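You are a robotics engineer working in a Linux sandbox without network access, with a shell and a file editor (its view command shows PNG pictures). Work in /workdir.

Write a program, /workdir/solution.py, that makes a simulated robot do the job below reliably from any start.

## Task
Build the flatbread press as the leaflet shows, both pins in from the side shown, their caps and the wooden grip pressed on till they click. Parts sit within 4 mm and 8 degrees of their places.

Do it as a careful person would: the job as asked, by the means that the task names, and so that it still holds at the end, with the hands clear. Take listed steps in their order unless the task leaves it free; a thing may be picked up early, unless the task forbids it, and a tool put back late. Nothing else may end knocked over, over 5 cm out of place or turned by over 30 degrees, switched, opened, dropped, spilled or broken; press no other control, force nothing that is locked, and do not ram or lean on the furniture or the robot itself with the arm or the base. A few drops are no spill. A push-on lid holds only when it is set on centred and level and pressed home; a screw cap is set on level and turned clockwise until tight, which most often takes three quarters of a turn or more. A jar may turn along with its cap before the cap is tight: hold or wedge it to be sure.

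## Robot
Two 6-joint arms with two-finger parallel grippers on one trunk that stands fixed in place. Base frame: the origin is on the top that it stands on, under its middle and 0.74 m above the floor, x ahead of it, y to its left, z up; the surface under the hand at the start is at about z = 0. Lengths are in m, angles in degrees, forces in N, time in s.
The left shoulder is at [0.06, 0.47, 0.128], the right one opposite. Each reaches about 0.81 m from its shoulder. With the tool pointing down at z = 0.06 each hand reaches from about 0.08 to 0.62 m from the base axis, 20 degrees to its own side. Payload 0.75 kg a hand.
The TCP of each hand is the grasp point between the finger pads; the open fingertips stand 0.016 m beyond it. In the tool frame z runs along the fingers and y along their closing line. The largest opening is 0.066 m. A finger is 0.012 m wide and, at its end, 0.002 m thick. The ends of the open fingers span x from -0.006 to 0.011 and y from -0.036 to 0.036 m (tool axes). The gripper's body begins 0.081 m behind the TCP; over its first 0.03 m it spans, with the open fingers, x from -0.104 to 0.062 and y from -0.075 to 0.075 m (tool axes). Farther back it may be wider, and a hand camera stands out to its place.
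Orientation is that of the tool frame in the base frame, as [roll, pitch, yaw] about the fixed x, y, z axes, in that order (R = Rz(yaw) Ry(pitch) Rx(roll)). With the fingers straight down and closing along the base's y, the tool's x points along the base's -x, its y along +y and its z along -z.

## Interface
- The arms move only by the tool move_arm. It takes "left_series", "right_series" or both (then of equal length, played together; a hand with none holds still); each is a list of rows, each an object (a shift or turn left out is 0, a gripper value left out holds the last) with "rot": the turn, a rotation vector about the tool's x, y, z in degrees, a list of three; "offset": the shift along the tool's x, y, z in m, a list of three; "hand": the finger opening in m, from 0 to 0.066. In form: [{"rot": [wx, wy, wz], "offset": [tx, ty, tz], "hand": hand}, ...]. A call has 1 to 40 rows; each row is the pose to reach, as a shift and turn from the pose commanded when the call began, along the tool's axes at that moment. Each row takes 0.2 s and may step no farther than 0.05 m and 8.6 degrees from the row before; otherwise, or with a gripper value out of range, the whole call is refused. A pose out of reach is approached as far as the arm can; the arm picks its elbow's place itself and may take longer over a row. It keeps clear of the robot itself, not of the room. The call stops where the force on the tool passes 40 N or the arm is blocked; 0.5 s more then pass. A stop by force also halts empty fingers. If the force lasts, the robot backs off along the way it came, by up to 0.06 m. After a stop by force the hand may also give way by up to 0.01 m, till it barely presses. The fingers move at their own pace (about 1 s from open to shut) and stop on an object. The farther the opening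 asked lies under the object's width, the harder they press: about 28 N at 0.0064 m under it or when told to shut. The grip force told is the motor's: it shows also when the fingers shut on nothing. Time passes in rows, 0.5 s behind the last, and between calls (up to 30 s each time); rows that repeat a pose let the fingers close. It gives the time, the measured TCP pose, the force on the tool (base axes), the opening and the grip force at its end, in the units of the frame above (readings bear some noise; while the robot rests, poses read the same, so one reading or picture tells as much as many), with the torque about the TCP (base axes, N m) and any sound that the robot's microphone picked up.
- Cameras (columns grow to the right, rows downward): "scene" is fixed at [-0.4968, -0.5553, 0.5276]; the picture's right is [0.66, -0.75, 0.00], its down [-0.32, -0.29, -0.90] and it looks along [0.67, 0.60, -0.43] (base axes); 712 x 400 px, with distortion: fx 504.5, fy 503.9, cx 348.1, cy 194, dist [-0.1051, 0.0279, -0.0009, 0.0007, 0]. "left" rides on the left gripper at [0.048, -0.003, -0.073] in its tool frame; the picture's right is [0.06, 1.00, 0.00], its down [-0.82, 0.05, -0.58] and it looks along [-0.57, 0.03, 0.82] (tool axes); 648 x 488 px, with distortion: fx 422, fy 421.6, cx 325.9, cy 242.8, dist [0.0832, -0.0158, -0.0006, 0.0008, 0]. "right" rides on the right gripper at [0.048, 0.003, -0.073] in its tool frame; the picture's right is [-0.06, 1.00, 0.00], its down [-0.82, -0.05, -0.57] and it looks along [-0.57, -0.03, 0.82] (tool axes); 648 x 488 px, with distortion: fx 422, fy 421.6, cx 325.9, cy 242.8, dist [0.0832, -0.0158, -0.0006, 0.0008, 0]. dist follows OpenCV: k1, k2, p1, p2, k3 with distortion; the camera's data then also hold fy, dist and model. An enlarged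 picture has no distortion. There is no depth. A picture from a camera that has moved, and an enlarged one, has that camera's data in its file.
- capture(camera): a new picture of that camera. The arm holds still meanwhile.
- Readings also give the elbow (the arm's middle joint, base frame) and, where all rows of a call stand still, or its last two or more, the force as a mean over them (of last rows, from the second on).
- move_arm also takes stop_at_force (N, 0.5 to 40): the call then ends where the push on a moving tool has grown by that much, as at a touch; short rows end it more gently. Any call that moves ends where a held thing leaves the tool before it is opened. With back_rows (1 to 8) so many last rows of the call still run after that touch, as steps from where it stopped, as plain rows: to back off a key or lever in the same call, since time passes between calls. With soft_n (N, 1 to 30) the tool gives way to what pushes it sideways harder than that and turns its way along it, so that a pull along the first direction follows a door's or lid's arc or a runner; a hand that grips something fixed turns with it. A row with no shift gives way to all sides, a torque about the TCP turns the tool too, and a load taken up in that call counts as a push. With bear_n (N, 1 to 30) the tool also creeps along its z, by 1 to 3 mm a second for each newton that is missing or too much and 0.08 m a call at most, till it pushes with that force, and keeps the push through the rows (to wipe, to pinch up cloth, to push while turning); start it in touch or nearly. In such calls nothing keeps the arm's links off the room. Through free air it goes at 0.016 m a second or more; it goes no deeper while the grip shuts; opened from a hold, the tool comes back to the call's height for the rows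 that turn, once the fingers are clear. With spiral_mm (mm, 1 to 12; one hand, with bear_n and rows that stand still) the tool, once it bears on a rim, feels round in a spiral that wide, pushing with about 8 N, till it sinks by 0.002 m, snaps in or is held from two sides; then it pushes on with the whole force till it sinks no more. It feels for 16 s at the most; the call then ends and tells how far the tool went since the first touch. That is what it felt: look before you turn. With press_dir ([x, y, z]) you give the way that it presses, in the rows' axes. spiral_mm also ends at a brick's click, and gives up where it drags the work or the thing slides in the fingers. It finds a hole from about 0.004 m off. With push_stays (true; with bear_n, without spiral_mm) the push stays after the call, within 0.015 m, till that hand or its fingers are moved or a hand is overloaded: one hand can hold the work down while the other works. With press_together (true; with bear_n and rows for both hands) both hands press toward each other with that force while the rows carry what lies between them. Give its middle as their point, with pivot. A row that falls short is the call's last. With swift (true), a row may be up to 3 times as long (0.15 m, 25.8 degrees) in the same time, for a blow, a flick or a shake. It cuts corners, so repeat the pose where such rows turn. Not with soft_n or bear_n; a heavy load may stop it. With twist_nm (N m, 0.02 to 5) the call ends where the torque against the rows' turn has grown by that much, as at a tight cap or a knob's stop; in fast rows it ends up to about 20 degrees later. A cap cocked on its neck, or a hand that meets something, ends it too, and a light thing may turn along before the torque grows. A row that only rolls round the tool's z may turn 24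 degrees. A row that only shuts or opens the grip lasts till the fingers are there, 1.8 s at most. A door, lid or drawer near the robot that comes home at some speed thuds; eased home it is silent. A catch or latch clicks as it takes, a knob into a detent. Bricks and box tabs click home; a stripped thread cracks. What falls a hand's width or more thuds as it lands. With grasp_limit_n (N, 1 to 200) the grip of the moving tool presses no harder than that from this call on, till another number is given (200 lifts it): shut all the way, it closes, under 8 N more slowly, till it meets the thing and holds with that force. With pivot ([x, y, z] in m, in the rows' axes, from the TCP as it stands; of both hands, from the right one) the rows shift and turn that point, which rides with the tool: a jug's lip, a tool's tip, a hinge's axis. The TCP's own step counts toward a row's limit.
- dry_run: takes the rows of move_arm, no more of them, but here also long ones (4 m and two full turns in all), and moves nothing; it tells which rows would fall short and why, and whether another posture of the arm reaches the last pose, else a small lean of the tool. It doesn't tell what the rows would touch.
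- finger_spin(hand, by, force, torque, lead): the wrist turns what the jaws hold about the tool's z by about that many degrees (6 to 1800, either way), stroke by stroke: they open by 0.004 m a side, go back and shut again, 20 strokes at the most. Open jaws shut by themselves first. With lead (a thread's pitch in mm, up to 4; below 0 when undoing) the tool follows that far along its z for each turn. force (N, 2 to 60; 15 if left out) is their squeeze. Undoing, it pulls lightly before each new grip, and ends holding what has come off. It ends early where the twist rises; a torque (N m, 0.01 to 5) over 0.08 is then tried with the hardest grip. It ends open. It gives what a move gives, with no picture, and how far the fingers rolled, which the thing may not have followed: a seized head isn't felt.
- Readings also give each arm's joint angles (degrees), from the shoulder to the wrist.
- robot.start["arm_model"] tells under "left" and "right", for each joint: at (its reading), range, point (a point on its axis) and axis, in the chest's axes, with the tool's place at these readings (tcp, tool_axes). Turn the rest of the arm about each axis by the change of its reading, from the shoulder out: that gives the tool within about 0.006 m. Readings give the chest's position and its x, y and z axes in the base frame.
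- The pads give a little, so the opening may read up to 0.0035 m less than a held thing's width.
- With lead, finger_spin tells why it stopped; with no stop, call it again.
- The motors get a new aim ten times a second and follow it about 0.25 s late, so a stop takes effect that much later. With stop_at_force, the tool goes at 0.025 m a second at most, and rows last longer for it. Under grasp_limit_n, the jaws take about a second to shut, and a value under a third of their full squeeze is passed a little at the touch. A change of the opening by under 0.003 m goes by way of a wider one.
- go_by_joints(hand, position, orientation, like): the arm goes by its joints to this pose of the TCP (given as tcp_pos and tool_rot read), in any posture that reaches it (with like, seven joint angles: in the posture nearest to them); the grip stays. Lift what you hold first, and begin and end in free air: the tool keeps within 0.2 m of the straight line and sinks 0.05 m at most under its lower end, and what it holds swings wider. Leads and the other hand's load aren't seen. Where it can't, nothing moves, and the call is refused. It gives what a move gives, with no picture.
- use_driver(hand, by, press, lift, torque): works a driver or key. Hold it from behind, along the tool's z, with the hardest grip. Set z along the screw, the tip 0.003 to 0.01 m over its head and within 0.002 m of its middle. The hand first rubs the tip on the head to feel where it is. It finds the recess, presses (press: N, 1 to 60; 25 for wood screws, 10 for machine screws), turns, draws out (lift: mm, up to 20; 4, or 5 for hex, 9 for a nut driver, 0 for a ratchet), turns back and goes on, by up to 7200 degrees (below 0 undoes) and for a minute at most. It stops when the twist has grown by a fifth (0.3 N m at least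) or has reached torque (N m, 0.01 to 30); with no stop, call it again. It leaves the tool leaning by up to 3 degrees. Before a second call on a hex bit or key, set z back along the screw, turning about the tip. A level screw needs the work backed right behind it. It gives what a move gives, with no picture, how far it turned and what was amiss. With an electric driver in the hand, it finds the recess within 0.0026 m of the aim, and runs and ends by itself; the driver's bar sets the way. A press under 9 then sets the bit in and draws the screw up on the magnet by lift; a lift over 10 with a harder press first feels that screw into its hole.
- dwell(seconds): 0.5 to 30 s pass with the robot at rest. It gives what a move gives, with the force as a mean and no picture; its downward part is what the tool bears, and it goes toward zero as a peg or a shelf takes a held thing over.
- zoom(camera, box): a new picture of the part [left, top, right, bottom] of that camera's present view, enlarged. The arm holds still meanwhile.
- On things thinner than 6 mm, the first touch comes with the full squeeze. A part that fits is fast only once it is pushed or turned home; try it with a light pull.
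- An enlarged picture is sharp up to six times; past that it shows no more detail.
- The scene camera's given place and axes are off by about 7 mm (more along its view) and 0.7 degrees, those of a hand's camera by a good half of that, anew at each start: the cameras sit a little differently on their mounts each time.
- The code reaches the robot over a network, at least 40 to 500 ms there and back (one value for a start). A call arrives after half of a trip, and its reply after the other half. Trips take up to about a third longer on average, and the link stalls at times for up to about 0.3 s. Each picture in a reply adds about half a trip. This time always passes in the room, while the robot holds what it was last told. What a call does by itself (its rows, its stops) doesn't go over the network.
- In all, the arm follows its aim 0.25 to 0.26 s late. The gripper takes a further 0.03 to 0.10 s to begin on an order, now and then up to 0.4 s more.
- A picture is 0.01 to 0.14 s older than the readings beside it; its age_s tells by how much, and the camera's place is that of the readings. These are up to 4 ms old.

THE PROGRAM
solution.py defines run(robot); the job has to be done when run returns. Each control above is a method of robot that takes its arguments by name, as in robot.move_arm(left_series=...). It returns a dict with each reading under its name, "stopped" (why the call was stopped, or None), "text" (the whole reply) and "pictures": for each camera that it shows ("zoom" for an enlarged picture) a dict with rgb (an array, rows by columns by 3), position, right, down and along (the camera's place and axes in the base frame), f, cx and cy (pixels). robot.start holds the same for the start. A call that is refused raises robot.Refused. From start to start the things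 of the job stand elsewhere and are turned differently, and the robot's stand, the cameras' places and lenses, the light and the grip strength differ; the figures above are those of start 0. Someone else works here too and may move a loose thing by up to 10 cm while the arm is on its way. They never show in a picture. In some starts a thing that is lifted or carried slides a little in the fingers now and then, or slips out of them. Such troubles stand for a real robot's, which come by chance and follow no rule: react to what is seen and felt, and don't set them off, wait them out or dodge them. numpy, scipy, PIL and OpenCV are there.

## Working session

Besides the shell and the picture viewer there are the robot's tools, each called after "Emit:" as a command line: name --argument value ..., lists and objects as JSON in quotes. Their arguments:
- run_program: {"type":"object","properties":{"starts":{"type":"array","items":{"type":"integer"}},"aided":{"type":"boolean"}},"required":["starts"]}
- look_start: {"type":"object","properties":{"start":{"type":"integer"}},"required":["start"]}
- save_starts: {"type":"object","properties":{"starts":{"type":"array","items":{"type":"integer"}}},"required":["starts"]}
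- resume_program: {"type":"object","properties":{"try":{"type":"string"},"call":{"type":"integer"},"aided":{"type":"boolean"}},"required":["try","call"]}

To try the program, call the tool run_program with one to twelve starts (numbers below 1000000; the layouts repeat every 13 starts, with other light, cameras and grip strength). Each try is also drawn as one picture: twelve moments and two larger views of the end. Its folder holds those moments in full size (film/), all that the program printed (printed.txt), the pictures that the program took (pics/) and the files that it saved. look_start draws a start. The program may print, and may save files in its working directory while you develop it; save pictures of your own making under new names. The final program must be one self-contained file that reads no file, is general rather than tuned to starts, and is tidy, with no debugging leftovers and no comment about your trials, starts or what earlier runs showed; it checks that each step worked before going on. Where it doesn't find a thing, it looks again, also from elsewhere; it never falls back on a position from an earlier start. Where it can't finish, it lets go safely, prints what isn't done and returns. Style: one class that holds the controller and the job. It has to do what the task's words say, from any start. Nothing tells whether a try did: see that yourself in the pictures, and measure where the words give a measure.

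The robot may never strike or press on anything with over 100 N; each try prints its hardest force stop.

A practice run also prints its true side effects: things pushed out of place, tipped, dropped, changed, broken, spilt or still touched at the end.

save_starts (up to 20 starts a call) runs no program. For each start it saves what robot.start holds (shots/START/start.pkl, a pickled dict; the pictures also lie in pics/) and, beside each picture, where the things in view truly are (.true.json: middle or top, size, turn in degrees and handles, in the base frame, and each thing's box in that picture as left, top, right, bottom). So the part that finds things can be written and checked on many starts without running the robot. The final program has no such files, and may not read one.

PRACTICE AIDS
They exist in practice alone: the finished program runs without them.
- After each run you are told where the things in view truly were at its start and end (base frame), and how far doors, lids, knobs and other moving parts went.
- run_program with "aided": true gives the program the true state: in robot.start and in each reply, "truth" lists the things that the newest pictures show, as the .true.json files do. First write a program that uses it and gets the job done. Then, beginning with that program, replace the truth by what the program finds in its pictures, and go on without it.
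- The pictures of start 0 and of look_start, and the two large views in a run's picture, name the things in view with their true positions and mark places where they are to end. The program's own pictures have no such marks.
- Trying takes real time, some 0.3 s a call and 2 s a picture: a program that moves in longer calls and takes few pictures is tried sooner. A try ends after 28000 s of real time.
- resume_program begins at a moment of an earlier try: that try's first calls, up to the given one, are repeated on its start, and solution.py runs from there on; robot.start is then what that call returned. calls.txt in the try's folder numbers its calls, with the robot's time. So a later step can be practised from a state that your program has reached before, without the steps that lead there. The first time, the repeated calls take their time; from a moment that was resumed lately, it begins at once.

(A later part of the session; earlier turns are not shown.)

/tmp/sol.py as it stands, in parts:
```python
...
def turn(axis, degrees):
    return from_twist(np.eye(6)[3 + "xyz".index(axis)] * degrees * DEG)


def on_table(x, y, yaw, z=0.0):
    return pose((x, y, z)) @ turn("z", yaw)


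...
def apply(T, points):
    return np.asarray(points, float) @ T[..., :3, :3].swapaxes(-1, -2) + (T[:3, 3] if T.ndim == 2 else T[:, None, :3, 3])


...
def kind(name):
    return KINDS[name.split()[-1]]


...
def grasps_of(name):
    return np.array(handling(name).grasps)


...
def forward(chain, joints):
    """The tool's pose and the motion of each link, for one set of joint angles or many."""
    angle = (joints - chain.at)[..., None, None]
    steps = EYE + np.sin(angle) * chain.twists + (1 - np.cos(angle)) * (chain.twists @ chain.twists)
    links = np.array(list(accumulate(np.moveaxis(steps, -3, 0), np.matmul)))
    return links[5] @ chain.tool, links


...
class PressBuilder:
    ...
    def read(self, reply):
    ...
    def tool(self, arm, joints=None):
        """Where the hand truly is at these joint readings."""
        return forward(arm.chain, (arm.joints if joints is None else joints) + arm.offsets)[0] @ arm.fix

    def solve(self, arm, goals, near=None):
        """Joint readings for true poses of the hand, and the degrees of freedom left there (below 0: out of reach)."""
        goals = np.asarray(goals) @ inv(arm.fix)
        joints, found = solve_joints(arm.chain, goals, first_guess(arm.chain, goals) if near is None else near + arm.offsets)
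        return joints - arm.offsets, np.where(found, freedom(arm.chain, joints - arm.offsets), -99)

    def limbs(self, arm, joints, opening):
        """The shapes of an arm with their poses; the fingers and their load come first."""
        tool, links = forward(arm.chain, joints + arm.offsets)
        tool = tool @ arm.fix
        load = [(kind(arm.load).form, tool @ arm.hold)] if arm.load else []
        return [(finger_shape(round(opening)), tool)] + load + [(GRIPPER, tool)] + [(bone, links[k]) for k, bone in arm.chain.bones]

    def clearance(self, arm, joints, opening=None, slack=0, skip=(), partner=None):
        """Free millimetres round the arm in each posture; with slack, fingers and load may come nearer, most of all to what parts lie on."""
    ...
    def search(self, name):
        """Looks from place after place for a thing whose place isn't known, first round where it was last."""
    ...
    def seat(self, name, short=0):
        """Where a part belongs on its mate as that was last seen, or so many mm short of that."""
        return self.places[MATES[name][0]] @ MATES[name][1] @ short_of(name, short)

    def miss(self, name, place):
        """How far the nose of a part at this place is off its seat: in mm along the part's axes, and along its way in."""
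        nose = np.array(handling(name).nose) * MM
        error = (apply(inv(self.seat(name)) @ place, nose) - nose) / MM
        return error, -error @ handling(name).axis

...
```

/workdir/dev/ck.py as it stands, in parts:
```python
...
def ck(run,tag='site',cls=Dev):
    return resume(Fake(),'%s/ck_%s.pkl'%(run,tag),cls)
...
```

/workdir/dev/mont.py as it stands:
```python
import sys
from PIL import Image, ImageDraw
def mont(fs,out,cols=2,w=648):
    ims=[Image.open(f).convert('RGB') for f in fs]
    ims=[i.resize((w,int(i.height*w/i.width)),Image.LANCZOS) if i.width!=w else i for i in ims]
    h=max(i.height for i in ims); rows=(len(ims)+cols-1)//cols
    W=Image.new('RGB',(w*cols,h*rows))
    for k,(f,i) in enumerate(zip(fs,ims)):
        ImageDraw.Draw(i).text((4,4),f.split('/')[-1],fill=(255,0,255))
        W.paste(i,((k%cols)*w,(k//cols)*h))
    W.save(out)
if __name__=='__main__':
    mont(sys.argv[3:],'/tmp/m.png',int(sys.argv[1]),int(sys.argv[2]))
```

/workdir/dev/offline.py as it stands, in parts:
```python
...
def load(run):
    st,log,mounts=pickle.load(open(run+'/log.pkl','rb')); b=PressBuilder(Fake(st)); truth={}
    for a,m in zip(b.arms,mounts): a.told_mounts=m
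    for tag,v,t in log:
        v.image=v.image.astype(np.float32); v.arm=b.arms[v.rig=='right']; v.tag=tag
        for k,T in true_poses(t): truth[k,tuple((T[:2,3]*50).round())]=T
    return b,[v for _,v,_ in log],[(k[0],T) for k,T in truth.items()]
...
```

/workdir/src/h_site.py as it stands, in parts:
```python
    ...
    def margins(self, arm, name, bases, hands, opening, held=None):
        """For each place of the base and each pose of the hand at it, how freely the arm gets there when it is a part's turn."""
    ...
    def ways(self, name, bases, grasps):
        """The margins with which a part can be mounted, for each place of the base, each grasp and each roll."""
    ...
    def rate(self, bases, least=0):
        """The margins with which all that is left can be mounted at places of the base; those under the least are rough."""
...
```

View /tmp/m.png

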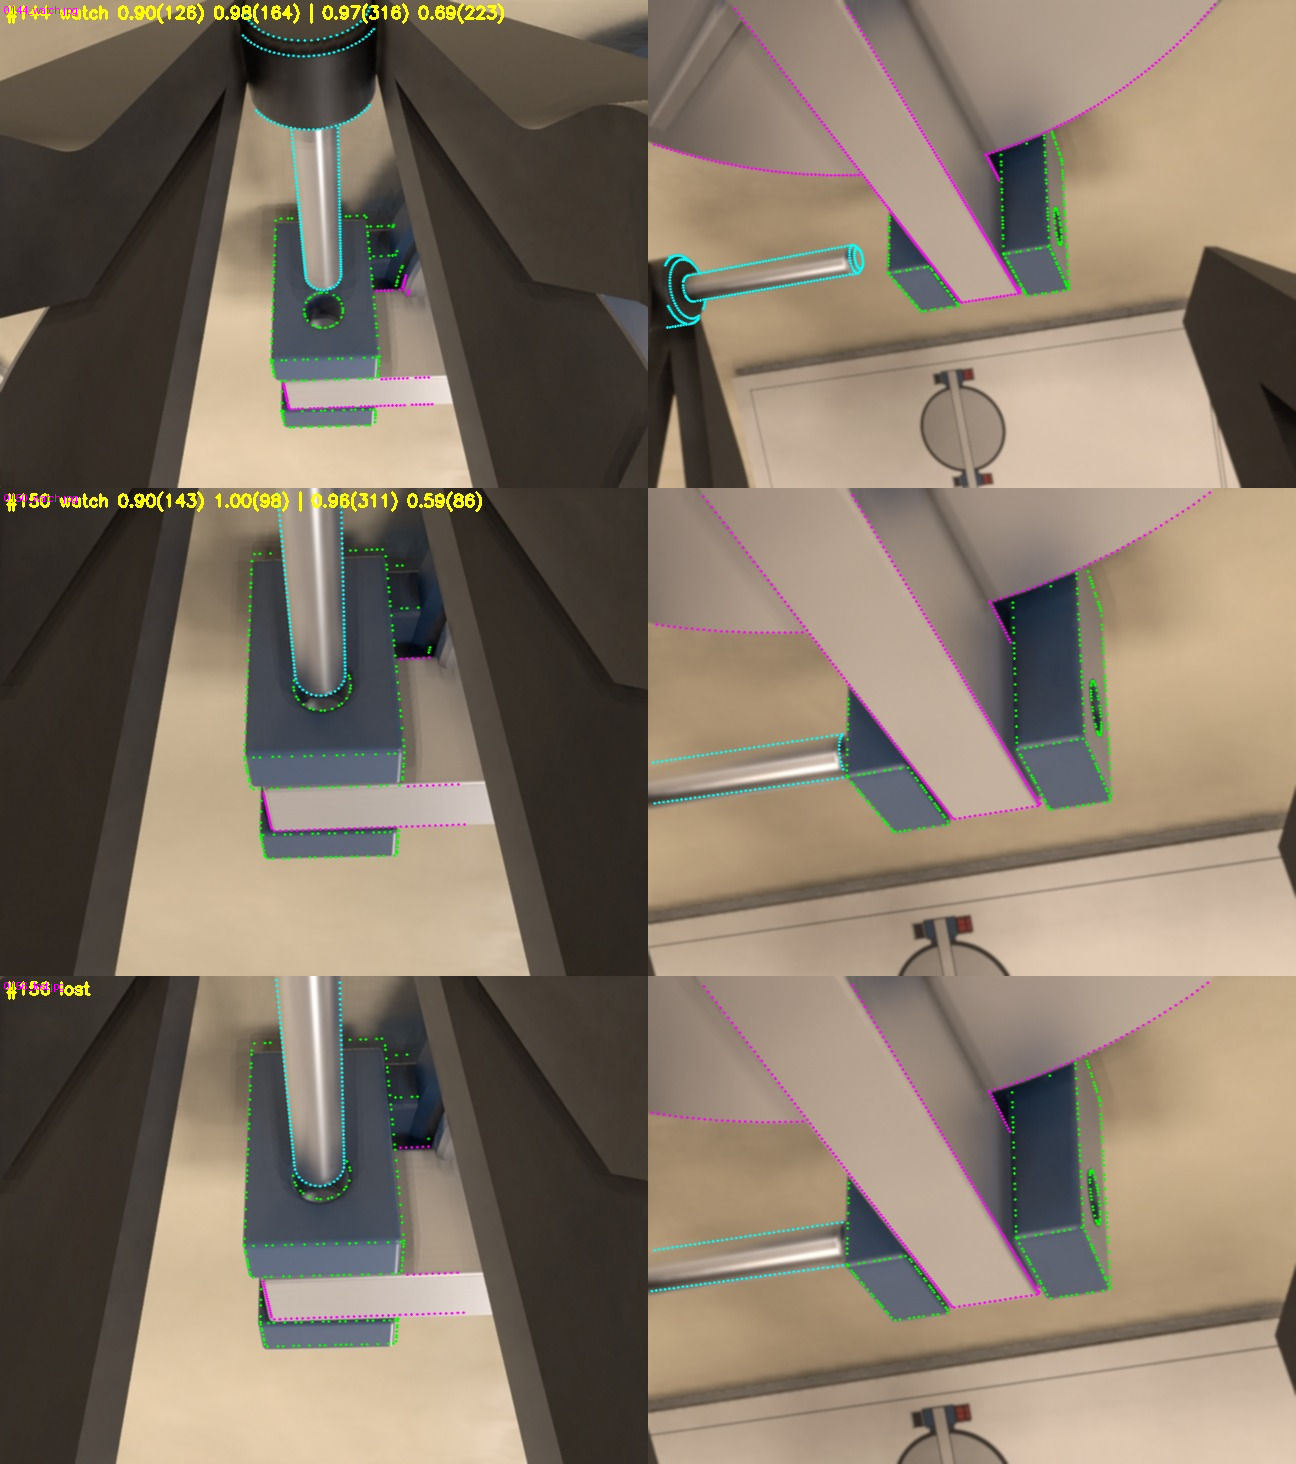

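```bash
cd /workdir && cat dev/ck.py; ls runs/053_start82; sed -n 1,28p src/f_look.py; tail -12 src/e_move.py; python3 - <<'E'
import pickle
n,start,d=pickle.load(open('/workdir/runs/053_start82/ck_survey.pkl','rb'))
print(start.keys()); print(start['arm_model'])
E
```

```text
exec(open('/workdir/dev/load.py').read())
class Fake:
    def __init__(s,st={}): s.start=st; s.Refused=Exception
def ck(run,tag='site',cls=Dev):
    return resume(Fake(),'%s/ck_%s.pkl'%(run,tag),cls)
def cam_of(run,n):
    f=sorted(glob.glob('/workdir/runs/%s/pics/%03d_*.json'%(run,n)))[0]; return camera_pose(json.load(open(f)))
from PIL import Image
def pictures(run):
    """call number -> json file"""
    calls=[l.split() for l in open('/workdir/runs/%s/calls.txt'%run)]
    pc=[int(c[0]) for c in calls if len(c)>3 and c[3] in('zoom','capture')]
    fs=sorted(glob.glob('/workdir/runs/%s/pics/*.json'%run),key=lambda f:int(os.path.basename(f).split('_')[0]))
    fs=[f for f in fs if not os.path.basename(f).startswith('000_')]
    return dict(zip(pc,fs))
def view_of(b,f,hand=None,width=66):
    p=json.load(open(f)); p['rgb']=np.array(Image.open(f[:-4]+'png').convert('RGB'))
    hand=hand or ('left' if 'left' in f else 'right'); a=b.arms[hand=='right']
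    told=inv(a.chain.tool)@camera_pose(b.robot.start['pictures'][hand])
    T=camera_pose(p)@inv(told); j=solve_joints(a.chain,T,first_guess(a.chain,T))[0]
    return make_view(p,hand,a.mount,arm=a,joints=j,width=width)
calls.txt
ck_brace_391.pkl
ck_brace_791.pkl
ck_high_cap_709.pkl
ck_high_pin_477.pkl
ck_high_pin_512.pkl
ck_high_pin_556.pkl
ck_lever_413.pkl
ck_low_cap_346.pkl
ck_low_pin_192.pkl
ck_noway_539.pkl
ck_noway_800.pkl
ck_plate_120.pkl
ck_site.pkl
ck_site_512.pkl
ck_site_556.pkl
ck_survey.pkl
ck_trouble_495.pkl
ck_trouble_539.pkl
ck_trouble_800.pkl
film
film.png
ov
pics
printed.txt
solution.py

    def camera(self, view):
        return self.tool(view.arm, view.joints) @ view.mount

    def figure(self, name):
        """The shape that is looked for: the base with all that is mounted on it, and the rest with its pins."""
        return press_shape(tuple(self.mounted)) if name == "base" and self.mounted else FULL_REST if name == "rest" else kind(name).form

    def hunt(self, view, name, place, turns, radius, loose=spread(1, 0.25), least=0.3, about=None):
        """Seeks a thing near a place in a view, turned about a point of it by any of the angles and shifted by up to a radius in mm.

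        Gives the share of its outline that is in sight and that matches, and its pose as seen from the hand and in the room.
        """
        part, form, tool, best = kind(name), self.figure(name), self.tool(view.arm, view.joints), None
        about = np.array(part.middle) * MM if about is None else about
        scale = view.focal[0] * MM / max(apply(inv(tool @ view.mount) @ place, about)[2], 0.05)
        grain = max(1 / scale, np.clip(part.size / 80, 0.7, 2.5))
        maps, fingers = edge_maps(view, grain * scale), finger_shape(round(view.width))
        view.bodies, screens = [(name, form, None), (view.rig, fingers, 1.5 * MM)], [(fingers, inv(view.mount), 1.5 * MM)]
        ties = [(view.rig, None, tool, loose)]
        tipped = (1, 1, 5, 1, 12, 1) if "pin" in name and name in self.strayed else 1
        for reach in (radius, 4 * grain):
            camera, centre, scored = tool @ view.mount, apply(place, about), []
            for angle in turns:
                guess = pose(centre) @ turn("z", angle) @ pose(-centre) @ place
                edge = outline(form, view, inv(camera) @ guess, screens, 100)
                if edge.share > least:
                    slide, score = best_slide(maps, grain * scale, [edge], reach * scale)
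        return make_view(picture, arm.hand, arm.mount, arm=arm, joints=arm.joints, width=arm.width)

    def face(self, arm, target, distance, wish, test=None):
        """Brings the hand's camera to look at a point, from about a wished (heading or headings, tilt)."""
        stances = np.array(list(product(range(-180, 180, 15), (-25, -10, 5, 20, 35), (1, 1.25))))
        ray = apply(arm.mount, [(0, -0.18 * far * distance, far * distance) for far in stances[:, 2]])
        goals = np.array([pose(target) @ pointing(heading, tilt) @ pose(-point) for (heading, tilt, _), point in zip(stances, ray)])
        costs = np.abs(wrap(stances[:, :1] - wish[0])).min(1) / 30 + np.abs(stances[:, 1] - wish[1]) / 20 + 4 * stances[:, 2]
        posture = self.choose(arm, goals, costs, need=25, test=test, opening=OPEN)
        if posture is not None:
            self.travel(arm, posture, OPEN)
        return posture is not None
dict_keys(['stopped', 'text', 't', 'left_tcp_pos', 'left_tool_rot', 'left_contact_force', 'left_moment', 'left_grip_width', 'left_grip_force', 'left_joint angles', 'left_elbow', 'right_tcp_pos', 'right_tool_rot', 'right_contact_force', 'right_moment', 'right_grip_width', 'right_grip_force', 'right_joint angles', 'right_elbow', 'chest position', 'chest axes', 'pictures', 'arm_model'])
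{'left': {'at': [53.23, 23.23, 0.0, 59.43, 0.07, 98.63, 52.76], 'range': [[-175.0, 175.0], [-104.0, 70.0], [0.0, 0.0], [2.0, 178.0], [-175.0, 175.0], [-105.0, 126.0], [-175.0, 175.0]], 'point': [[0.06, 0.47, -0.048], [0.06, 0.47, 0.0], [0.06, 0.47, 0.0], [0.1636, 0.3314, 0.2522], [0.2823, 0.1725, 0.2778], [0.3417, 0.0931, 0.2906], [0.3402, 0.0949, 0.1858]], 'axis': [[0.0, 0.0, -1.0], [0.801, 0.5986, 0.0], [0.0, 0.0, 0.0], [0.801, 0.5986, 0.0], [-0.5937, 0.7945, -0.1278], [0.8011, 0.5985, -0.0012], [0.0145, -0.0173, 0.9997]], 'slides': [False, False, False, False, False, False, False], 'tcp': [0.3389, 0.0965, 0.0909], 'tool_axes': [[-0.9999, 0.0074, 0.0138], [0.0076, 0.9998, 0.0172], [-0.0137, 0.0173, -0.9998]]}, 'right': {'at': [50.55, 8.57, 0.0, 80.61, 0.14, 91.88, 50.12], 'range': [[-175.0, 175.0], [-104.0, 70.0], [0.0, 0.0], [2.0, 178.0], [-175.0, 175.0], [-105.0, 126.0], [-175.0, 175.0]], 'point': [[0.06, -0.47, -0.048], [0.06, -0.47, 0.0], [0.06, -0.47, 0.0], [0.1258, -0.39, 0.2878], [0.2529, -0.2356, 0.2907], [0.3164, -0.1584, 0.2921], [0.315, -0.1597, 0.1874]], 'axis': [[0.0, 0.0, 1.0], [-0.7722, 0.6353, 0.0], [0.0, 0.0, 0.0], [-0.7722, 0.6353, 0.0], [0.6353, 0.7721, 0.0143], [-0.7722, 0.6353, 0.0024], [-0.0136, -0.0128, -0.9998]], 'slides': [False, False, False, False, False, False, False], 'tcp': [0.3137, -0.1609, 0.0924], 'tool_axes': [[-0.9999, -0.0067, 0.0129], [-0.0069, 0.9999, -0.0127], [-0.0128, -0.0128, -0.9998]]}}
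```

```bash
cd /workdir && cat > /tmp/b82.py <<'E'
exec(open('/workdir/dev/ck.py').read())
np.set_printoptions(linewidth=200,suppress=True,precision=1)
b=ck('053_start82','noway_800'); arm=b.arms[1]
print('tool',fmt(b.tool(arm)),'goal',fmt(b.tool(arm,b.goal)), 'offsets',arm.offsets/DEG)
for f,T in b.limbs(arm,arm.joints,7): print(gap(b.stand,EYE,apply(T,f.skin),0.2).min()/MM, (apply(T,f.skin).mean(0)/MM))
T,links=forward(arm.chain,arm.joints)
print('elbow',apply(links[1],arm.chain.points[2])/MM,'wrist',apply(links[3],arm.chain.points[4])/MM)
b=ck('053_start82','brace_791'); arm=b.arms[1]; pin='high pin'
print('start',arm.joints/DEG, 'left',b.arms[0].joints/DEG)
def rooms(b):
    hand=lambda k,short: inv(arm.bias)@b.seat(pin,short)@BRACES[k][1]
    short=b.miss(pin,b.places[pin])[1]
    joints,free=b.solve(arm,np.array([hand(k,back) for back in (0,short+25) for k in range(len(BRACES))]))
    print('free',(2*free).reshape(2,-1)); 
    print('clear',b.clearance(arm,joints,NARROW,12,(pin,)).reshape(2,-1))
    print('clear no partner',b.clearance(arm,joints,NARROW,12,(pin,),[]).reshape(2,-1))
rooms(b)
b.mounted=[]
for x,y,yaw in ((201,66,-76.5),(214,84,-67),(209,85,-67)):
    B=on_table(x*MM,y*MM,yaw)[None]
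    print(x,y,yaw,b.rate(B),{n:b.ways(n,B,grasps_of(n)).max().round(0) for n in PARTS[1:]})
E
python3 /tmp/b82.py
```

```text
tool [-26.6 23.3 691.2 | 36.4 70.2 128.4] goal [103.7 137.2 63.7 | -147.2 -21.7 0.2] offsets [ 0.6  0.5 -0.1 -1.5 -1.8  0.1]
54.32025376212934 [-28.2 -10.5 673.1]
53.17769015751894 [-23.4 -98.9 668. ]
105.3867864151974 [  36.  -386.   339.9]
145.75881390006344 [   1.1 -262.9  524.7]
elbow [  30.  -360.1  411.7] wrist [ -20.9 -172.   639.7]
start [ 91.6  28.6  76.2 -30.   57.2  60.5] left [  59.     6.1  115.4    8.6   62.4 -110.5]
free [[   9.1   13.2   26.5   26.5 -198.  -198.    36.5   35.  -198.  -198.    31.6   21.9 -198.  -198.  -198.     7.3   24.9   26.2 -198.  -198.    36.8   36.7 -198.  -198.    12.5   34.9 -198.  -198. ]
 [  11.4   14.3   27.5   27.1 -198.  -198.    37.4   35.6 -198.  -198.    27.7   19.8 -198.  -198.     2.1   10.1   26.5   27.4 -198.  -198.    38.    37.7 -198.  -198.    16.4   39.9 -198.  -198. ]]
clear [[ -9.  -20.3  -7.6 -15.  -14.7 -12.3   0.2 -15.8 -13.2  -9.6  -5.  -17.8 -12.6  -9.7   0.4  -2.6  -1.2   2.6   8.6  -8.4   6.    8.9   7.5 -12.4  -4.5   4.3  -0.4 -12.4]
 [-16.  -19.5 -18.7 -16.3 -17.2 -12.2 -15.9 -17.7 -11.6 -11.5 -18.1 -19.9 -11.2  -7.8   2.7 -20.    5.8 -14.3  -3.8 -16.1  14.  -12.5  -9.3 -16.3  -2.4 -16.3 -13.6 -12. ]]
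clear no partner [[ -9.  -20.3   1.5 -15.  -13.9 -12.3   0.2 -15.8 -13.2  -9.6  -5.  -17.8 -12.6  -9.7  15.9  -2.6  28.3   8.4  15.6  -8.4  12.8   8.9   7.5 -12.4  -4.5   4.3  -0.4 -12.4]
 [-16.  -19.5 -18.7 -16.3 -17.2 -12.2 -15.9 -17.7 -11.6 -11.5 -18.1 -19.9 -11.2  -7.8   2.7 -20.   15.1 -14.3  -3.8 -16.1  14.  -12.5  -9.3 -16.3  -2.4 -16.3 -13.6 -12. ]]
201 66 -76.5 [5.1] {'plate': np.float64(6.0), 'low pin': np.float64(5.0), 'low cap': np.float64(24.0), 'lever': np.float64(12.0), 'high pin': np.float64(31.0), 'high cap': np.float64(25.0), 'grip': np.float64(40.0)}
214 84 -67 [4.4] {'plate': np.float64(4.0), 'low pin': np.float64(8.0), 'low cap': np.float64(10.0), 'lever': np.float64(12.0), 'high pin': np.float64(25.0), 'high cap': np.float64(22.0), 'grip': np.float64(40.0)}
209 85 -67 [3.5] {'plate': np.float64(4.0), 'low pin': np.float64(8.0), 'low cap': np.float64(12.0), 'lever': np.float64(12.0), 'high pin': np.float64(25.0), 'high cap': np.float64(22.0), 'grip': np.float64(40.0)}
```

```bash
cd /workdir && cat > /tmp/b82.py <<'E'
exec(open('/workdir/dev/ck.py').read())
np.set_printoptions(linewidth=220,suppress=True,precision=0)
b=ck('053_start82','brace_791'); arm=b.arms[1]; pin='high pin'
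hand=lambda k,short: inv(arm.bias)@b.seat(pin,short)@BRACES[k][1]
short=b.miss(pin,b.places[pin])[1]; print(short, fmt(arm.bias), b.places.keys())
for back in (0,short+25):
    joints,free=b.solve(arm,np.array([hand(k,back) for k in range(len(BRACES))]))
    ok=np.flatnonzero(free>0); print('k   ',ok.astype(float)); print('free',2*free[ok]); joints=joints[ok]
    limbs=b.limbs(arm,joints,NARROW)
    for li,(f,T) in enumerate(limbs):
        P=apply(T,f.skin)
        for n,form,Q in [('stand',b.stand,EYE)]+[(n,kind(n).form,Q) for n,Q in b.places.items()]:
            g=np.array([gap(form,Q,p).min() for p in P])/MM
            if g.min()<20: print(li,n,g)
        if P[...,2].min()<0.02: print(li,'table',P[...,2].min(1)/MM)
print(b.margins(arm,'high cap',b.places['base'][None],np.array([SEATS[pin]@br for _,br in BRACES]),NARROW))
E
python3 /tmp/b82.py
```

```text
2.694878353762295 [-0.3 -0.8 1.6 | -0.5 0.3 -0.2] dict_keys(['leaflet', 'rest', 'grip', 'base', 'plate', 'low pin', 'low cap', 'lever', 'high pin'])
k    [ 0.  1.  2.  3.  6.  7. 10. 11. 15. 16. 17. 20. 21. 24. 25.]
free [ 9. 13. 26. 26. 37. 35. 32. 22.  7. 25. 26. 37. 37. 12. 35.]
0 base [16. 16. 16. 16. 16. 16. 16. 16. 16. 16. 16. 16. 16. 16. 16.]
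0 plate [28. 27. 27. 26. 26. 22. 18. 24. 27. 28. 27. 28. 27. 26. 27.]
0 high pin [-2. -2. -2. -2. -2. -2. -2. -2. -2. -2. -2. -2. -2. -2. -2.]
1 stand [ 40.  40.  19.  14.   3. -16.   2. -16.  40.  30.  27.  13.  14.  -4.   9.]
3 stand [ -9. -20.   2. -15.   0. -14.  -5. -18.  -3.  38.   8.  40.   9.  40.   4.]
k    [ 0.  1.  2.  3.  6.  7. 10. 11. 14. 15. 16. 17. 20. 21. 24. 25.]
free [11. 14. 28. 27. 37. 36. 28. 20.  2. 10. 27. 27. 38. 38. 16. 40.]
1 stand [ 28.  20.   7.   7. -16. -14. -18. -20.  40.  28.  32.   8.  14. -11.  -2. -11.]
3 stand [-16. -20. -19. -16. -15. -18. -17. -17.   3. -20.  15. -14.  18. -12.  15. -16.]
[[ -8. -19.   3. -14. -99. -99.   1. -15. -99. -99.  -4. -17. -99. -99. -99.  -1.  25.  10. -99. -99.  14.  10. -99. -99.  -5.   5. -99. -99.]]
```

```bash
cd /workdir && cat > /tmp/b82.py <<'E'
exec(open('/workdir/dev/ck.py').read())
np.set_printoptions(linewidth=220,suppress=True,precision=0)
b=ck('053_start82','brace_791'); left,arm=b.arms; pin='high pin'; name='high cap'
arm.bias=left.bias=EYE
print(fmt(left.hold))
for x,y,yaw in ((201,66,-76.5),(214,84,-67)):
    B=on_table(x*MM,y*MM,yaw)
    for n in ['base']+b.mounted: b.places[n]=B@SEATS[n]
    G=grasps_of(name); W=b.ways(name,B[None],G)[0]
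    hand=lambda k,short: b.seat(pin,short)@BRACES[k][1]
    joints,free=b.solve(arm,np.array([hand(k,back) for back in (0,28) for k in range(len(BRACES))]))
    print('base',x,y,yaw,'no partner',np.minimum(2*free,b.clearance(arm,joints,NARROW,12,(pin,),[])).reshape(2,-1).min(0))
    for g,tilt,w in zip(G,(25,20,30,35,15,40,10),W):
        true=[]
        for roll in ROLLS:
            left.hold=inv(g); left.joints=b.solve(left,b.seat(name,7)@turn('x',roll)@g)[0]; left.width=19
            true.append(np.minimum(2*free,b.clearance(arm,joints,NARROW,12,(pin,))).reshape(2,-1).min(0).max())
        print(tilt,w,np.array(true))
E
python3 /tmp/b82.py
```

```text
[2.4 0.1 9.5 | 179.7 -7.9 179.9]
base 201 66 -76.5 no partner [ -16.  -20.  -19.  -16. -198. -198.  -16.  -18. -198. -198.  -18.  -20. -198. -198. -198.  -20.   15.  -14. -198. -198.   13.  -13. -198. -198.   -5.  -16. -198. -198.]
25 [25. 25. 25. 13. 25.] [15. 15. 15. 15. 15.]
20 [25. 25. 25. 18. 25.] [15. 15. 15. 15. 15.]
30 [25. 25. 25.  8. 25.] [15. 15. 15. 15. 15.]
35 [25. 25. 25.  5. 25.] [15. 15. 15. 15. 15.]
15 [20. 25. 19. 25. 20.] [15. 15. 14. 15. 15.]
40 [25. 25. 25.  3. 25.] [15. 15. 15. 15. 15.]
10 [13. 15.  9. 15.  9.] [13. 15.  7. 14.  7.]
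base 214 84 -67 no partner [ -20.  -17.   -9.  -18. -198. -198.   -9.  -18. -198. -198.    1.  -19. -198. -198.    6.  -13.   13.   -3. -198. -198.   -3.   -2. -198. -198.  -15.  -17. -198. -198.]
25 [22. 22. 22. 17. 22.] [13. 13. 13. 13. 13.]
20 [22. 22. 22. 22. 22.] [13. 13. 13. 13. 13.]
30 [22. 22. 22. 11. 22.] [13. 13. 13. 13. 13.]
35 [22. 22. 22.  6. 22.] [13. 13. 13. 13. 13.]
15 [20. 22. 19. 22. 20.] [13. 13. 13. 13. 13.]
40 [22. 22. 22.  2. 22.] [13. 13. 13. 13. 13.]
10 [19. 19. 19. 19. 16.] [ 7. 13.  6. 13.  7.]
```

```bash
cd /workdir && awk -F'[# ]' '{n=$2+0} n>208 && n<345' runs/053_start82/printed.txt | cut -c1-140;  awk -F'[# ]' '{n=$2+0} n>572 && n<706' runs/053_start82/printed.txt | cut -c1-140
```

```text
#219    look [-66.7  -1.6  -2.5] [ 0.6  0.8 -1.5] 0.92(150) 0.95(171) | 0.94(295) 0.81(227)
#222    look [-68.3   1.   -0.8] [ 0.1 -0.   0.1] 0.93(157) 0.95(171) | 0.93(296) 0.81(240)
#228    look [-57.2  -0.6   0.2] [ 0.2 -0.3  0.6] 0.92(169) 1.00(105) | 0.91(280) 0.92(186)
#231    look [-51.4   0.8   0.1] [-0.2 -0.5  1. ] 0.91(169) 1.00(110) | 0.95(280) 0.92(181)
#234    look [-51.4   0.8  -0.2] [-0.7 -0.3  0.9] 0.91(168) 1.00(109) | 0.93(281) 0.94(181)
#237    look [-50.8   0.8  -0.2] [-1.1  0.   0.8] 0.91(175) 1.00(107) | 0.93(275) 0.95(180)
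#240    look [-50.9   0.8  -0.3] [-1.1 -0.   0.8] 0.94(172) 1.00(107) | 0.92(279) 0.94(192)
#240 BACK OUT low pin
#246    look [-69.1   1.6   0.7] [-0.4 -0.2  0. ] 0.92(155) 0.96(170) | 0.91(297) 0.85(240)
#252    look [-56.9   0.2  -0.1] [ 0.6 -0.3  0.5] 0.92(171) 1.00(106) | 0.95(281) 0.92(186)
#255    look [-52.2  -1.    0. ] [ 0.4 -0.6  0.5] 0.93(159) 1.00(110) | 0.92(280) 0.92(178)
#258    look [-52.   -0.8  -1.5] [-0.1 -0.4  0.8] 0.92(164) 1.00(111) | 0.93(278) 0.93(178)
#261    look [-51.3   0.7  -0.7] [-0.4 -0.3  0.8] 0.91(167) 1.00(110) | 0.95(280) 0.94(178)
#264    look [-51.3   0.7  -0.8] [-0.6 -0.1  0.6] 0.92(169) 1.00(110) | 0.89(281) 0.93(179)
#264 BACK OUT low pin
#270    look [-70.4   1.1   0.3] [ 0.   0.1 -0.2] 0.91(154) 0.96(171) | 0.91(297) 0.86(237)
#276    look [-57.4   0.4  -0.3] [1.1 0.2 0.1] 0.93(174) 1.00(106) | 0.92(280) 0.91(187)
#279    look [-51.1   0.6   0.6] [0.3 0.3 0.1] 0.91(173) 1.00(108) | 0.90(280) 0.92(191)
#282    look [-50.8   0.6  -0.7] [0.2 0.5 0. ] 0.93(170) 1.00(110) | 0.90(282) 0.92(180)
#285    look [-51.4   0.7  -0.8] [0.5 0.1 0.2] 0.94(168) 1.00(110) | 0.90(282) 0.92(182)
#288    look [-51.3   0.6  -0.9] [0.1 0.2 0.5] 0.91(167) 1.00(110) | 0.93(279) 0.94(178)
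#288 BACK OUT low pin
#294    look [-69.1  -0.1   0.4] [-0.7  0.5 -0.1] 0.92(152) 0.96(171) | 0.92(297) 0.86(247)
#300    look [-56.9   0.3  -0. ] [ 1.  -0.1  0.2] 0.92(172) 1.00(106) | 0.90(279) 0.92(186)
#303    look [-51.3   0.7   0.2] [0.1 0.1 0.1] 0.93(172) 1.00(110) | 0.89(279) 0.92(190)
#306    look [-51.3   0.6  -0.2] [ 0.3 -0.   0.3] 0.90(167) 1.00(109) | 0.91(282) 0.92(179)
#309    look [-46.5   0.5   0.1] [ 0.5 -0.1  0. ] 0.93(164) 1.00(106) | 0.88(279) 0.91(184)
#313    look [-39.1   0.7   0.6] [ 0.2 -0.3  0.1] 0.95(159) 1.00(98) | 0.89(282) 0.91(170)
#316    look [-38.6   0.5  -0.4] [ 0.2 -0.2  0.3] 0.94(160) 0.97(98) | 0.92(274) 0.92(167)
#319    look [-38.4   0.3  -0.5] [-0.7  0.   0.4] 0.92(159) 0.98(97) | 0.92(275) 0.91(167)
#322    look [-34.   -0.2   0.3] [-0.8 -0.2  0.2] 0.95(144) 0.98(87) | 0.95(272) 0.90(159)
#326    look [-26.4   0.5   0.9] [-0.8 -0.6  0.2] 0.98(130) 0.99(80) | 0.93(270) 0.89(139)
#330    look [-18.9   0.3   1.6] [-1.  -1.2  0.1] 0.99(117) 0.92(84) | 0.96(273) 0.85(123)
#334    look [-11.2   1.1   1. ] [-1.  -0.6  0.7] 0.99(103) 0.87(62) | 0.82(269) 0.85(115)
#338    look [-2.6  2.3  1.9] [-1.2 -1.5  1.5] 0.97(90) 0.88(83) | 0.91(262) 0.80(78)
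#342 judge plate 0.89(278) [0.3 0.5 0.4] low pin 0.87(280) [-3.1  0.1 -0.2] 
#586    look [-67.2   0.8   0.6] [30.2  0.8  2.5] 0.99(40) 0.90(202) | 0.87(189) 0.84(226)
#590    look [-65.7  -0.4  -1.5] [29.6  0.6 -0.7] 0.99(44) 0.86(203) | 0.88(188) 0.82(212)
#596    look [-58.3  -0.1   0.5] [30.6  0.2 -0.2] 1.00(60) 0.96(157) | 0.90(235) 0.91(190)
#599    look [-51.5  -1.3  -1.2] [30.7  0.2 -0.8] 0.95(68) 0.96(139) | 0.89(233) 0.92(184)
#602    look [-51.2   0.2  -1. ] [30.1  0.7 -0.4] 0.97(64) 0.93(148) | 0.89(238) 0.91(185)
#605    look [-50.5   0.7  -0.5] [30.   0.7 -0.7] 0.95(61) 0.91(147) | 0.89(232) 0.91(184)
#608    look [-51.    0.5  -0.6] [30.4  0.5 -0.3] 0.95(61) 0.91(149) | 0.88(233) 0.91(186)
#608 BACK OUT high pin
#615    look [-70.3  -0.8  -1.6] [30.1 -0.4  0.8] 0.99(40) 0.89(202) | 0.87(185) 0.83(230)
#621    look [-57.1  -0.7  -0. ] [31.1 -0.7  0.7] 0.98(56) 0.96(156) | 0.90(236) 0.90(198)
#625    look [-57.9  -0.2   0.8] [30.7 -0.3  0.4] 1.00(54) 0.97(156) | 0.89(231) 0.91(193)
#630    look [-56.9   0.3   0.2] [30.7 -0.3  0.5] 1.00(52) 0.96(156) | 0.89(231) 0.91(191)
#633    look [-50.6   0.5   1. ] [30.1  0.1 -0.6] 0.94(60) 0.96(136) | 0.87(230) 0.91(185)
#636    look [-50.6   0.9   0.8] [30.2  0.1 -0.3] 0.94(57) 0.92(143) | 0.89(234) 0.90(186)
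#639    look [-50.6   0.9   0.5] [30.4 -0.1 -0.5] 0.93(56) 0.93(143) | 0.88(234) 0.90(186)
#642    look [-50.6   0.6   0.3] [30.5 -0.3 -0.3] 0.93(58) 0.94(145) | 0.88(233) 0.91(186)
#642 BACK OUT high pin
#648    look [-71.2   0.6  -1.3] [30.6 -0.2  1. ] 1.00(34) 0.92(202) | 0.88(183) 0.86(223)
#653    look [-68.    1.1   0.3] [30.4  0.  -0.2] 1.00(39) 0.91(202) | 0.87(186) 0.81(226)
#659    look [-56.9   1.4  -0.9] [30.1  0.5 -0.5] 0.99(50) 0.95(157) | 0.90(233) 0.92(184)
#662    look [-57.2  -0.1   0.3] [29.7  0.8 -0.5] 0.98(58) 0.96(158) | 0.89(233) 0.91(189)
#665    look [-52.3   0.7   2. ] [30.3  0.4 -1.1] 0.95(56) 0.96(140) | 0.88(231) 0.90(191)
#669    look [-44.4  -0.4  -0.4] [29.8  0.9 -1.3] 0.96(70) 0.91(135) | 0.90(233) 0.90(179)
#672    look [-43.1  -0.5  -0.5] [30.4  0.6 -0.9] 0.91(75) 0.92(138) | 0.89(233) 0.91(178)
#675    look [-40.6  -0.5  -0.6] [30.1  0.8 -0.9] 0.96(80) 0.92(134) | 0.89(233) 0.90(172)
#678    look [-38.4  -0.5  -0.7] [30.1  0.9 -0.8] 0.94(83) 0.90(133) | 0.90(227) 0.91(168)
#682    look [-30.5  -0.7  -0.6] [30.4  0.7 -0.9] 0.98(92) 0.90(120) | 0.90(227) 0.89(148)
#686    look [-23.4  -0.8  -0.4] [30.3  0.6 -1. ] 0.97(96) 0.91(127) | 0.89(227) 0.90(134)
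#690    look [-16.3  -0.9  -0.2] [30.4  0.3 -1. ] 0.96(96) 0.92(111) | 0.88(212) 0.87(114)
#694    look [-9.8  0.2 -0. ] [30.4  0.1  0. ] 0.95(99) 0.86(98) | 0.87(197) 0.84(121)
#697    look [-7.5 -0.1 -0. ] [30.4  0.1 -0.3] 0.95(101) 0.86(92) | 0.88(197) 0.80(111)
#701    look [-3.  -0.3 -0.1] [30.4 -0.  -0.5] 0.97(102) 0.86(85) | 0.85(191) 0.77(87)
#705 judge lever 0.91(118) [-0.1  0.5 -0.2] high pin 0.82(307) [-3.3 -0.   0.5] swing 0.2
```

```bash
cd /workdir && python3 - <<'E'
import glob,re,numpy as np
rows=[];n_ok=0
for f in sorted(glob.glob('runs/0[345]*/printed.txt')):
    L=open(f).read().split('\n'); cur=None; looks=[]
    for l in L:
        m=re.search(r'== mount (.*) t=',l)
        if m: cur=m[1]; looks=[]
        m=re.search(r'look \[([^\]]*)\] \[([^\]]*)\]',l)
        if m: looks.append(([float(v) for v in m[1].split()],[float(v) for v in m[2].split()]))
        if 'BACK OUT' in l and cur and 'pin' in cur and len(looks)>3:
            rows.append((f[5:16],cur,looks[-4:])); looks=[]
        if 'judge' in l and cur and 'pin' in cur and looks: n_ok+=1; cur=None
print(n_ok,len(rows))
for r,c,ls in rows[-70:]: print(r,c,' '.join('(%.1f %.1f %.1f)'%tuple(e) for e,a in ls),ls[-1][1])
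E
```

```text
56 29
032_start28 high pin (-26.0 -0.3 0.3) (-20.0 -0.2 0.3) (-19.4 -0.0 0.1) (-19.3 0.4 0.2) [13.6, 0.4, -0.3]
032_start28 high pin (-27.8 -0.1 0.4) (-18.9 -0.2 0.4) (-18.8 -0.0 0.4) (-18.8 0.1 0.3) [14.9, 0.3, -0.2]
032_start28 high pin (-25.1 -0.2 0.4) (-18.9 0.4 0.0) (-18.7 0.4 0.2) (-18.7 0.5 0.1) [14.9, -0.3, -0.3]
032_start28 high pin (-19.4 -0.2 -0.6) (-17.9 -0.1 -0.5) (-17.8 0.1 -0.6) (-17.8 0.1 -0.6) [15.4, 0.5, -0.2]
032_start31 low pin (-40.6 -0.4 -0.8) (-38.6 -0.5 -0.8) (-38.2 -0.6 -0.5) (-37.8 -0.7 -0.3) [13.8, -0.2, -1.7]
032_start31 low pin (-40.1 -0.5 0.4) (-38.3 -0.6 -0.1) (-38.3 -0.6 -0.2) (-38.2 -0.6 -0.3) [14.7, -0.0, -1.4]
032_start31 low pin (-50.7 -0.3 -0.6) (-46.3 -0.0 -0.7) (-45.8 -0.1 -0.6) (-45.2 -0.2 0.2) [14.8, -0.2, -0.7]
032_start31 low pin (-45.5 -0.1 -0.6) (-38.5 -0.6 0.4) (-38.4 -0.5 -0.0) (-38.3 -0.5 -0.1) [14.9, -0.4, -1.3]
032_start31 high pin (-34.7 -0.0 0.0) (-31.7 -0.3 0.9) (-31.5 -0.4 0.9) (-31.0 -0.4 1.0) [29.0, -2.9, -0.6]
032_start31 high pin (-52.6 -0.8 -2.3) (-50.9 1.3 0.1) (-50.9 1.3 0.2) (-50.8 1.2 0.0) [29.6, 0.2, 0.3]
032_start31 high pin (-58.4 0.0 -0.3) (-51.9 -1.0 -1.4) (-51.1 1.4 -0.7) (-51.1 1.5 -0.8) [29.2, -0.1, 0.6]
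032_start31 high pin (-57.8 0.3 -0.0) (-51.9 0.6 -1.5) (-51.7 2.0 -1.1) (-51.6 1.9 -0.1) [29.2, 0.0, 0.7]
032_start32 low pin (-57.9 0.4 -0.7) (-51.6 -1.2 -1.2) (-51.2 -0.8 -0.8) (-50.9 -0.6 -0.3) [-14.6, -1.8, -0.0]
040_start38 high pin (-51.7 -0.0 -0.1) (-50.9 -1.0 -0.3) (-50.9 -1.1 -0.1) (-50.6 -0.7 -1.0) [13.4, 2.4, -0.2]
041_start41 low pin (-39.3 0.5 0.6) (-38.5 0.5 0.4) (-38.5 0.5 0.5) (-38.4 0.5 0.3) [1.0, -0.4, 0.9]
041_start41 low pin (-38.4 0.6 -0.4) (-38.3 0.5 -0.3) (-38.3 0.6 -0.3) (-38.2 0.6 -0.4) [-0.7, 0.2, 0.8]
041_start41 high pin (-39.4 0.6 0.1) (-38.1 0.4 -0.4) (-38.0 0.5 -0.5) (-37.8 0.6 -0.2) [29.1, -0.8, 0.6]
041_start46 low pin (-57.5 0.2 9.3) (-56.8 -0.6 2.5) (-55.6 -0.6 -11.3) (-56.8 0.9 -1.4) [0.5, -1.3, -0.3]
041_start51 high pin (-50.8 -0.0 -0.5) (-51.0 -0.1 0.1) (-51.0 -0.1 0.2) (-51.1 -0.1 0.1) [29.6, 0.6, 1.7]
045_start64 high pin (-49.6 0.3 0.2) (-49.4 -0.4 -0.0) (-49.0 -0.4 0.2) (-49.3 -0.4 0.2) [0.9, 0.5, -0.2]
045_start64 high pin (-21.0 0.7 1.1) (-20.1 0.8 0.1) (-19.1 0.6 0.1) (-17.9 0.5 0.0) [-0.6, 0.2, 0.8]
045_start65 low pin (-52.1 0.6 1.0) (-51.2 1.0 0.8) (-51.3 1.0 0.8) (-51.3 1.0 0.7) [-14.9, -0.6, 1.4]
045_start67 high pin (-40.8 -0.4 0.9) (-40.7 -0.3 0.8) (-40.7 -0.1 0.8) (-40.7 0.6 -0.0) [31.4, 0.4, 0.5]
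045_start67 high pin (-40.7 0.4 0.6) (-40.7 0.3 0.9) (-40.7 0.1 0.8) (-40.7 0.2 0.8) [28.5, -0.0, 0.5]
053_start82 low pin (-51.4 0.8 0.1) (-51.4 0.8 -0.2) (-50.8 0.8 -0.2) (-50.9 0.8 -0.3) [-1.1, -0.0, 0.8]
053_start82 low pin (-52.2 -1.0 0.0) (-52.0 -0.8 -1.5) (-51.3 0.7 -0.7) (-51.3 0.7 -0.8) [-0.6, -0.1, 0.6]
053_start82 low pin (-51.1 0.6 0.6) (-50.8 0.6 -0.7) (-51.4 0.7 -0.8) (-51.3 0.6 -0.9) [0.1, 0.2, 0.5]
053_start82 high pin (-51.5 -1.3 -1.2) (-51.2 0.2 -1.0) (-50.5 0.7 -0.5) (-51.0 0.5 -0.6) [30.4, 0.5, -0.3]
053_start82 high pin (-50.6 0.5 1.0) (-50.6 0.9 0.8) (-50.6 0.9 0.5) (-50.6 0.6 0.3) [30.5, -0.3, -0.3]
```

```bash
cd /workdir/runs/052_start72/pics && python3 - <<'E'
import json,glob,os,numpy as np
for f in sorted(glob.glob('*_zoom.json'),key=lambda f:int(f.split('_')[0])):
    n=int(f.split('_')[0])
    if n<500 or n>700: continue
    p=json.load(open(f)); d=np.array(p['along'])+np.array(p['right'])*(324-p['cx'])/p['f']+np.array(p['down'])*(244-p['cy'])/p['f']
    c=np.array(p['position']); print(n,c,(c+d*(0.01-c[2])/d[2]).round(3),p['f'])
E
python3 ../../../dev/mont.py 4 400 542_zoom.png 590_zoom.png 592_left.png 597_zoom.png 600_left.png 613_left.png 615_zoom.png 617_left.png 628_zoom.png 632_zoom.png 636_zoom.png 661_zoom.png
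```

```text
500 [ 0.2419 -0.0241  0.2509] [ 0.232 -0.028  0.01 ] 643.1
504 [ 0.1856 -0.1003  0.1961] [0.161 0.02  0.01 ] 742.9
513 [ 0.364  -0.0897  0.1824] [0.377 0.108 0.01 ] 743.4
520 [ 0.2319 -0.0849  0.214 ] [0.266 0.039 0.01 ] 750.8
527 [ 0.3675 -0.0867  0.1768] [0.377 0.11  0.01 ] 764.1
532 [0.0618 0.1513 0.3009] [0.227 0.068 0.01 ] 577.1
534 [0.1848 0.1698 0.248 ] [0.195 0.167 0.01 ] 652.2
537 [ 0.2411 -0.0244  0.2513] [ 0.233 -0.029  0.01 ] 645.0
542 [ 0.3246 -0.0485  0.1463] [0.403 0.081 0.01 ] 743.9
548 [0.0598 0.1513 0.3021] [0.233 0.066 0.01 ] 577.1
550 [0.1829 0.1672 0.2498] [0.195 0.166 0.01 ] 654.5
553 [ 0.238  -0.0255  0.2509] [ 0.232 -0.029  0.01 ] 643.1
558 [ 0.3543 -0.0977  0.1809] [0.416 0.089 0.01 ] 936.1
564 [0.0585 0.1502 0.3019] [0.231 0.065 0.01 ] 578.8
566 [0.1814 0.1686 0.2465] [0.195 0.167 0.01 ] 649.9
569 [ 0.2371 -0.0255  0.2513] [ 0.232 -0.029  0.01 ] 643.1
574 [ 0.319  -0.0449  0.1437] [0.403 0.081 0.01 ] 751.1
579 [0.0597 0.1521 0.3004] [0.231 0.067 0.01 ] 577.1
581 [0.1826 0.168  0.2475] [0.195 0.166 0.01 ] 654.3
585 [ 0.2388 -0.0262  0.2513] [ 0.232 -0.028  0.01 ] 644.6
590 [ 0.3321 -0.0483  0.1485] [0.413 0.081 0.01 ] 752.1
597 [ 0.3832 -0.1256  0.2064] [0.394 0.1   0.01 ] 939.7
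615 [ 0.336  -0.081   0.1811] [0.39  0.096 0.01 ] 751.1
628 [ 0.3405 -0.083   0.1837] [0.398 0.101 0.01 ] 756.5
632 [ 0.3495 -0.0851  0.1708] [0.405 0.083 0.01 ] 751.5
636 [ 0.3668 -0.0931  0.1829] [0.377 0.108 0.01 ] 756.3
651 [0.0611 0.1513 0.3019] [0.233 0.066 0.01 ] 578.8
653 [0.1812 0.168  0.2478] [0.194 0.167 0.01 ] 650.2
656 [ 0.2372 -0.0251  0.251 ] [ 0.232 -0.028  0.01 ] 643.1
661 [ 0.3491 -0.0746  0.1594] [0.405 0.09  0.01 ] 749.0
666 [ 0.3359 -0.1132  0.1385] [0.422 0.117 0.01 ] 751.2
679 [ 0.3307 -0.0844  0.1847] [0.388 0.101 0.01 ] 761.4
695 [0.0611 0.151  0.3003] [0.23  0.066 0.01 ] 577.1
697 [0.1829 0.1675 0.2479] [0.195 0.166 0.01 ] 654.3
700 [ 0.2382 -0.0257  0.2504] [ 0.232 -0.028  0.01 ] 642.6
```

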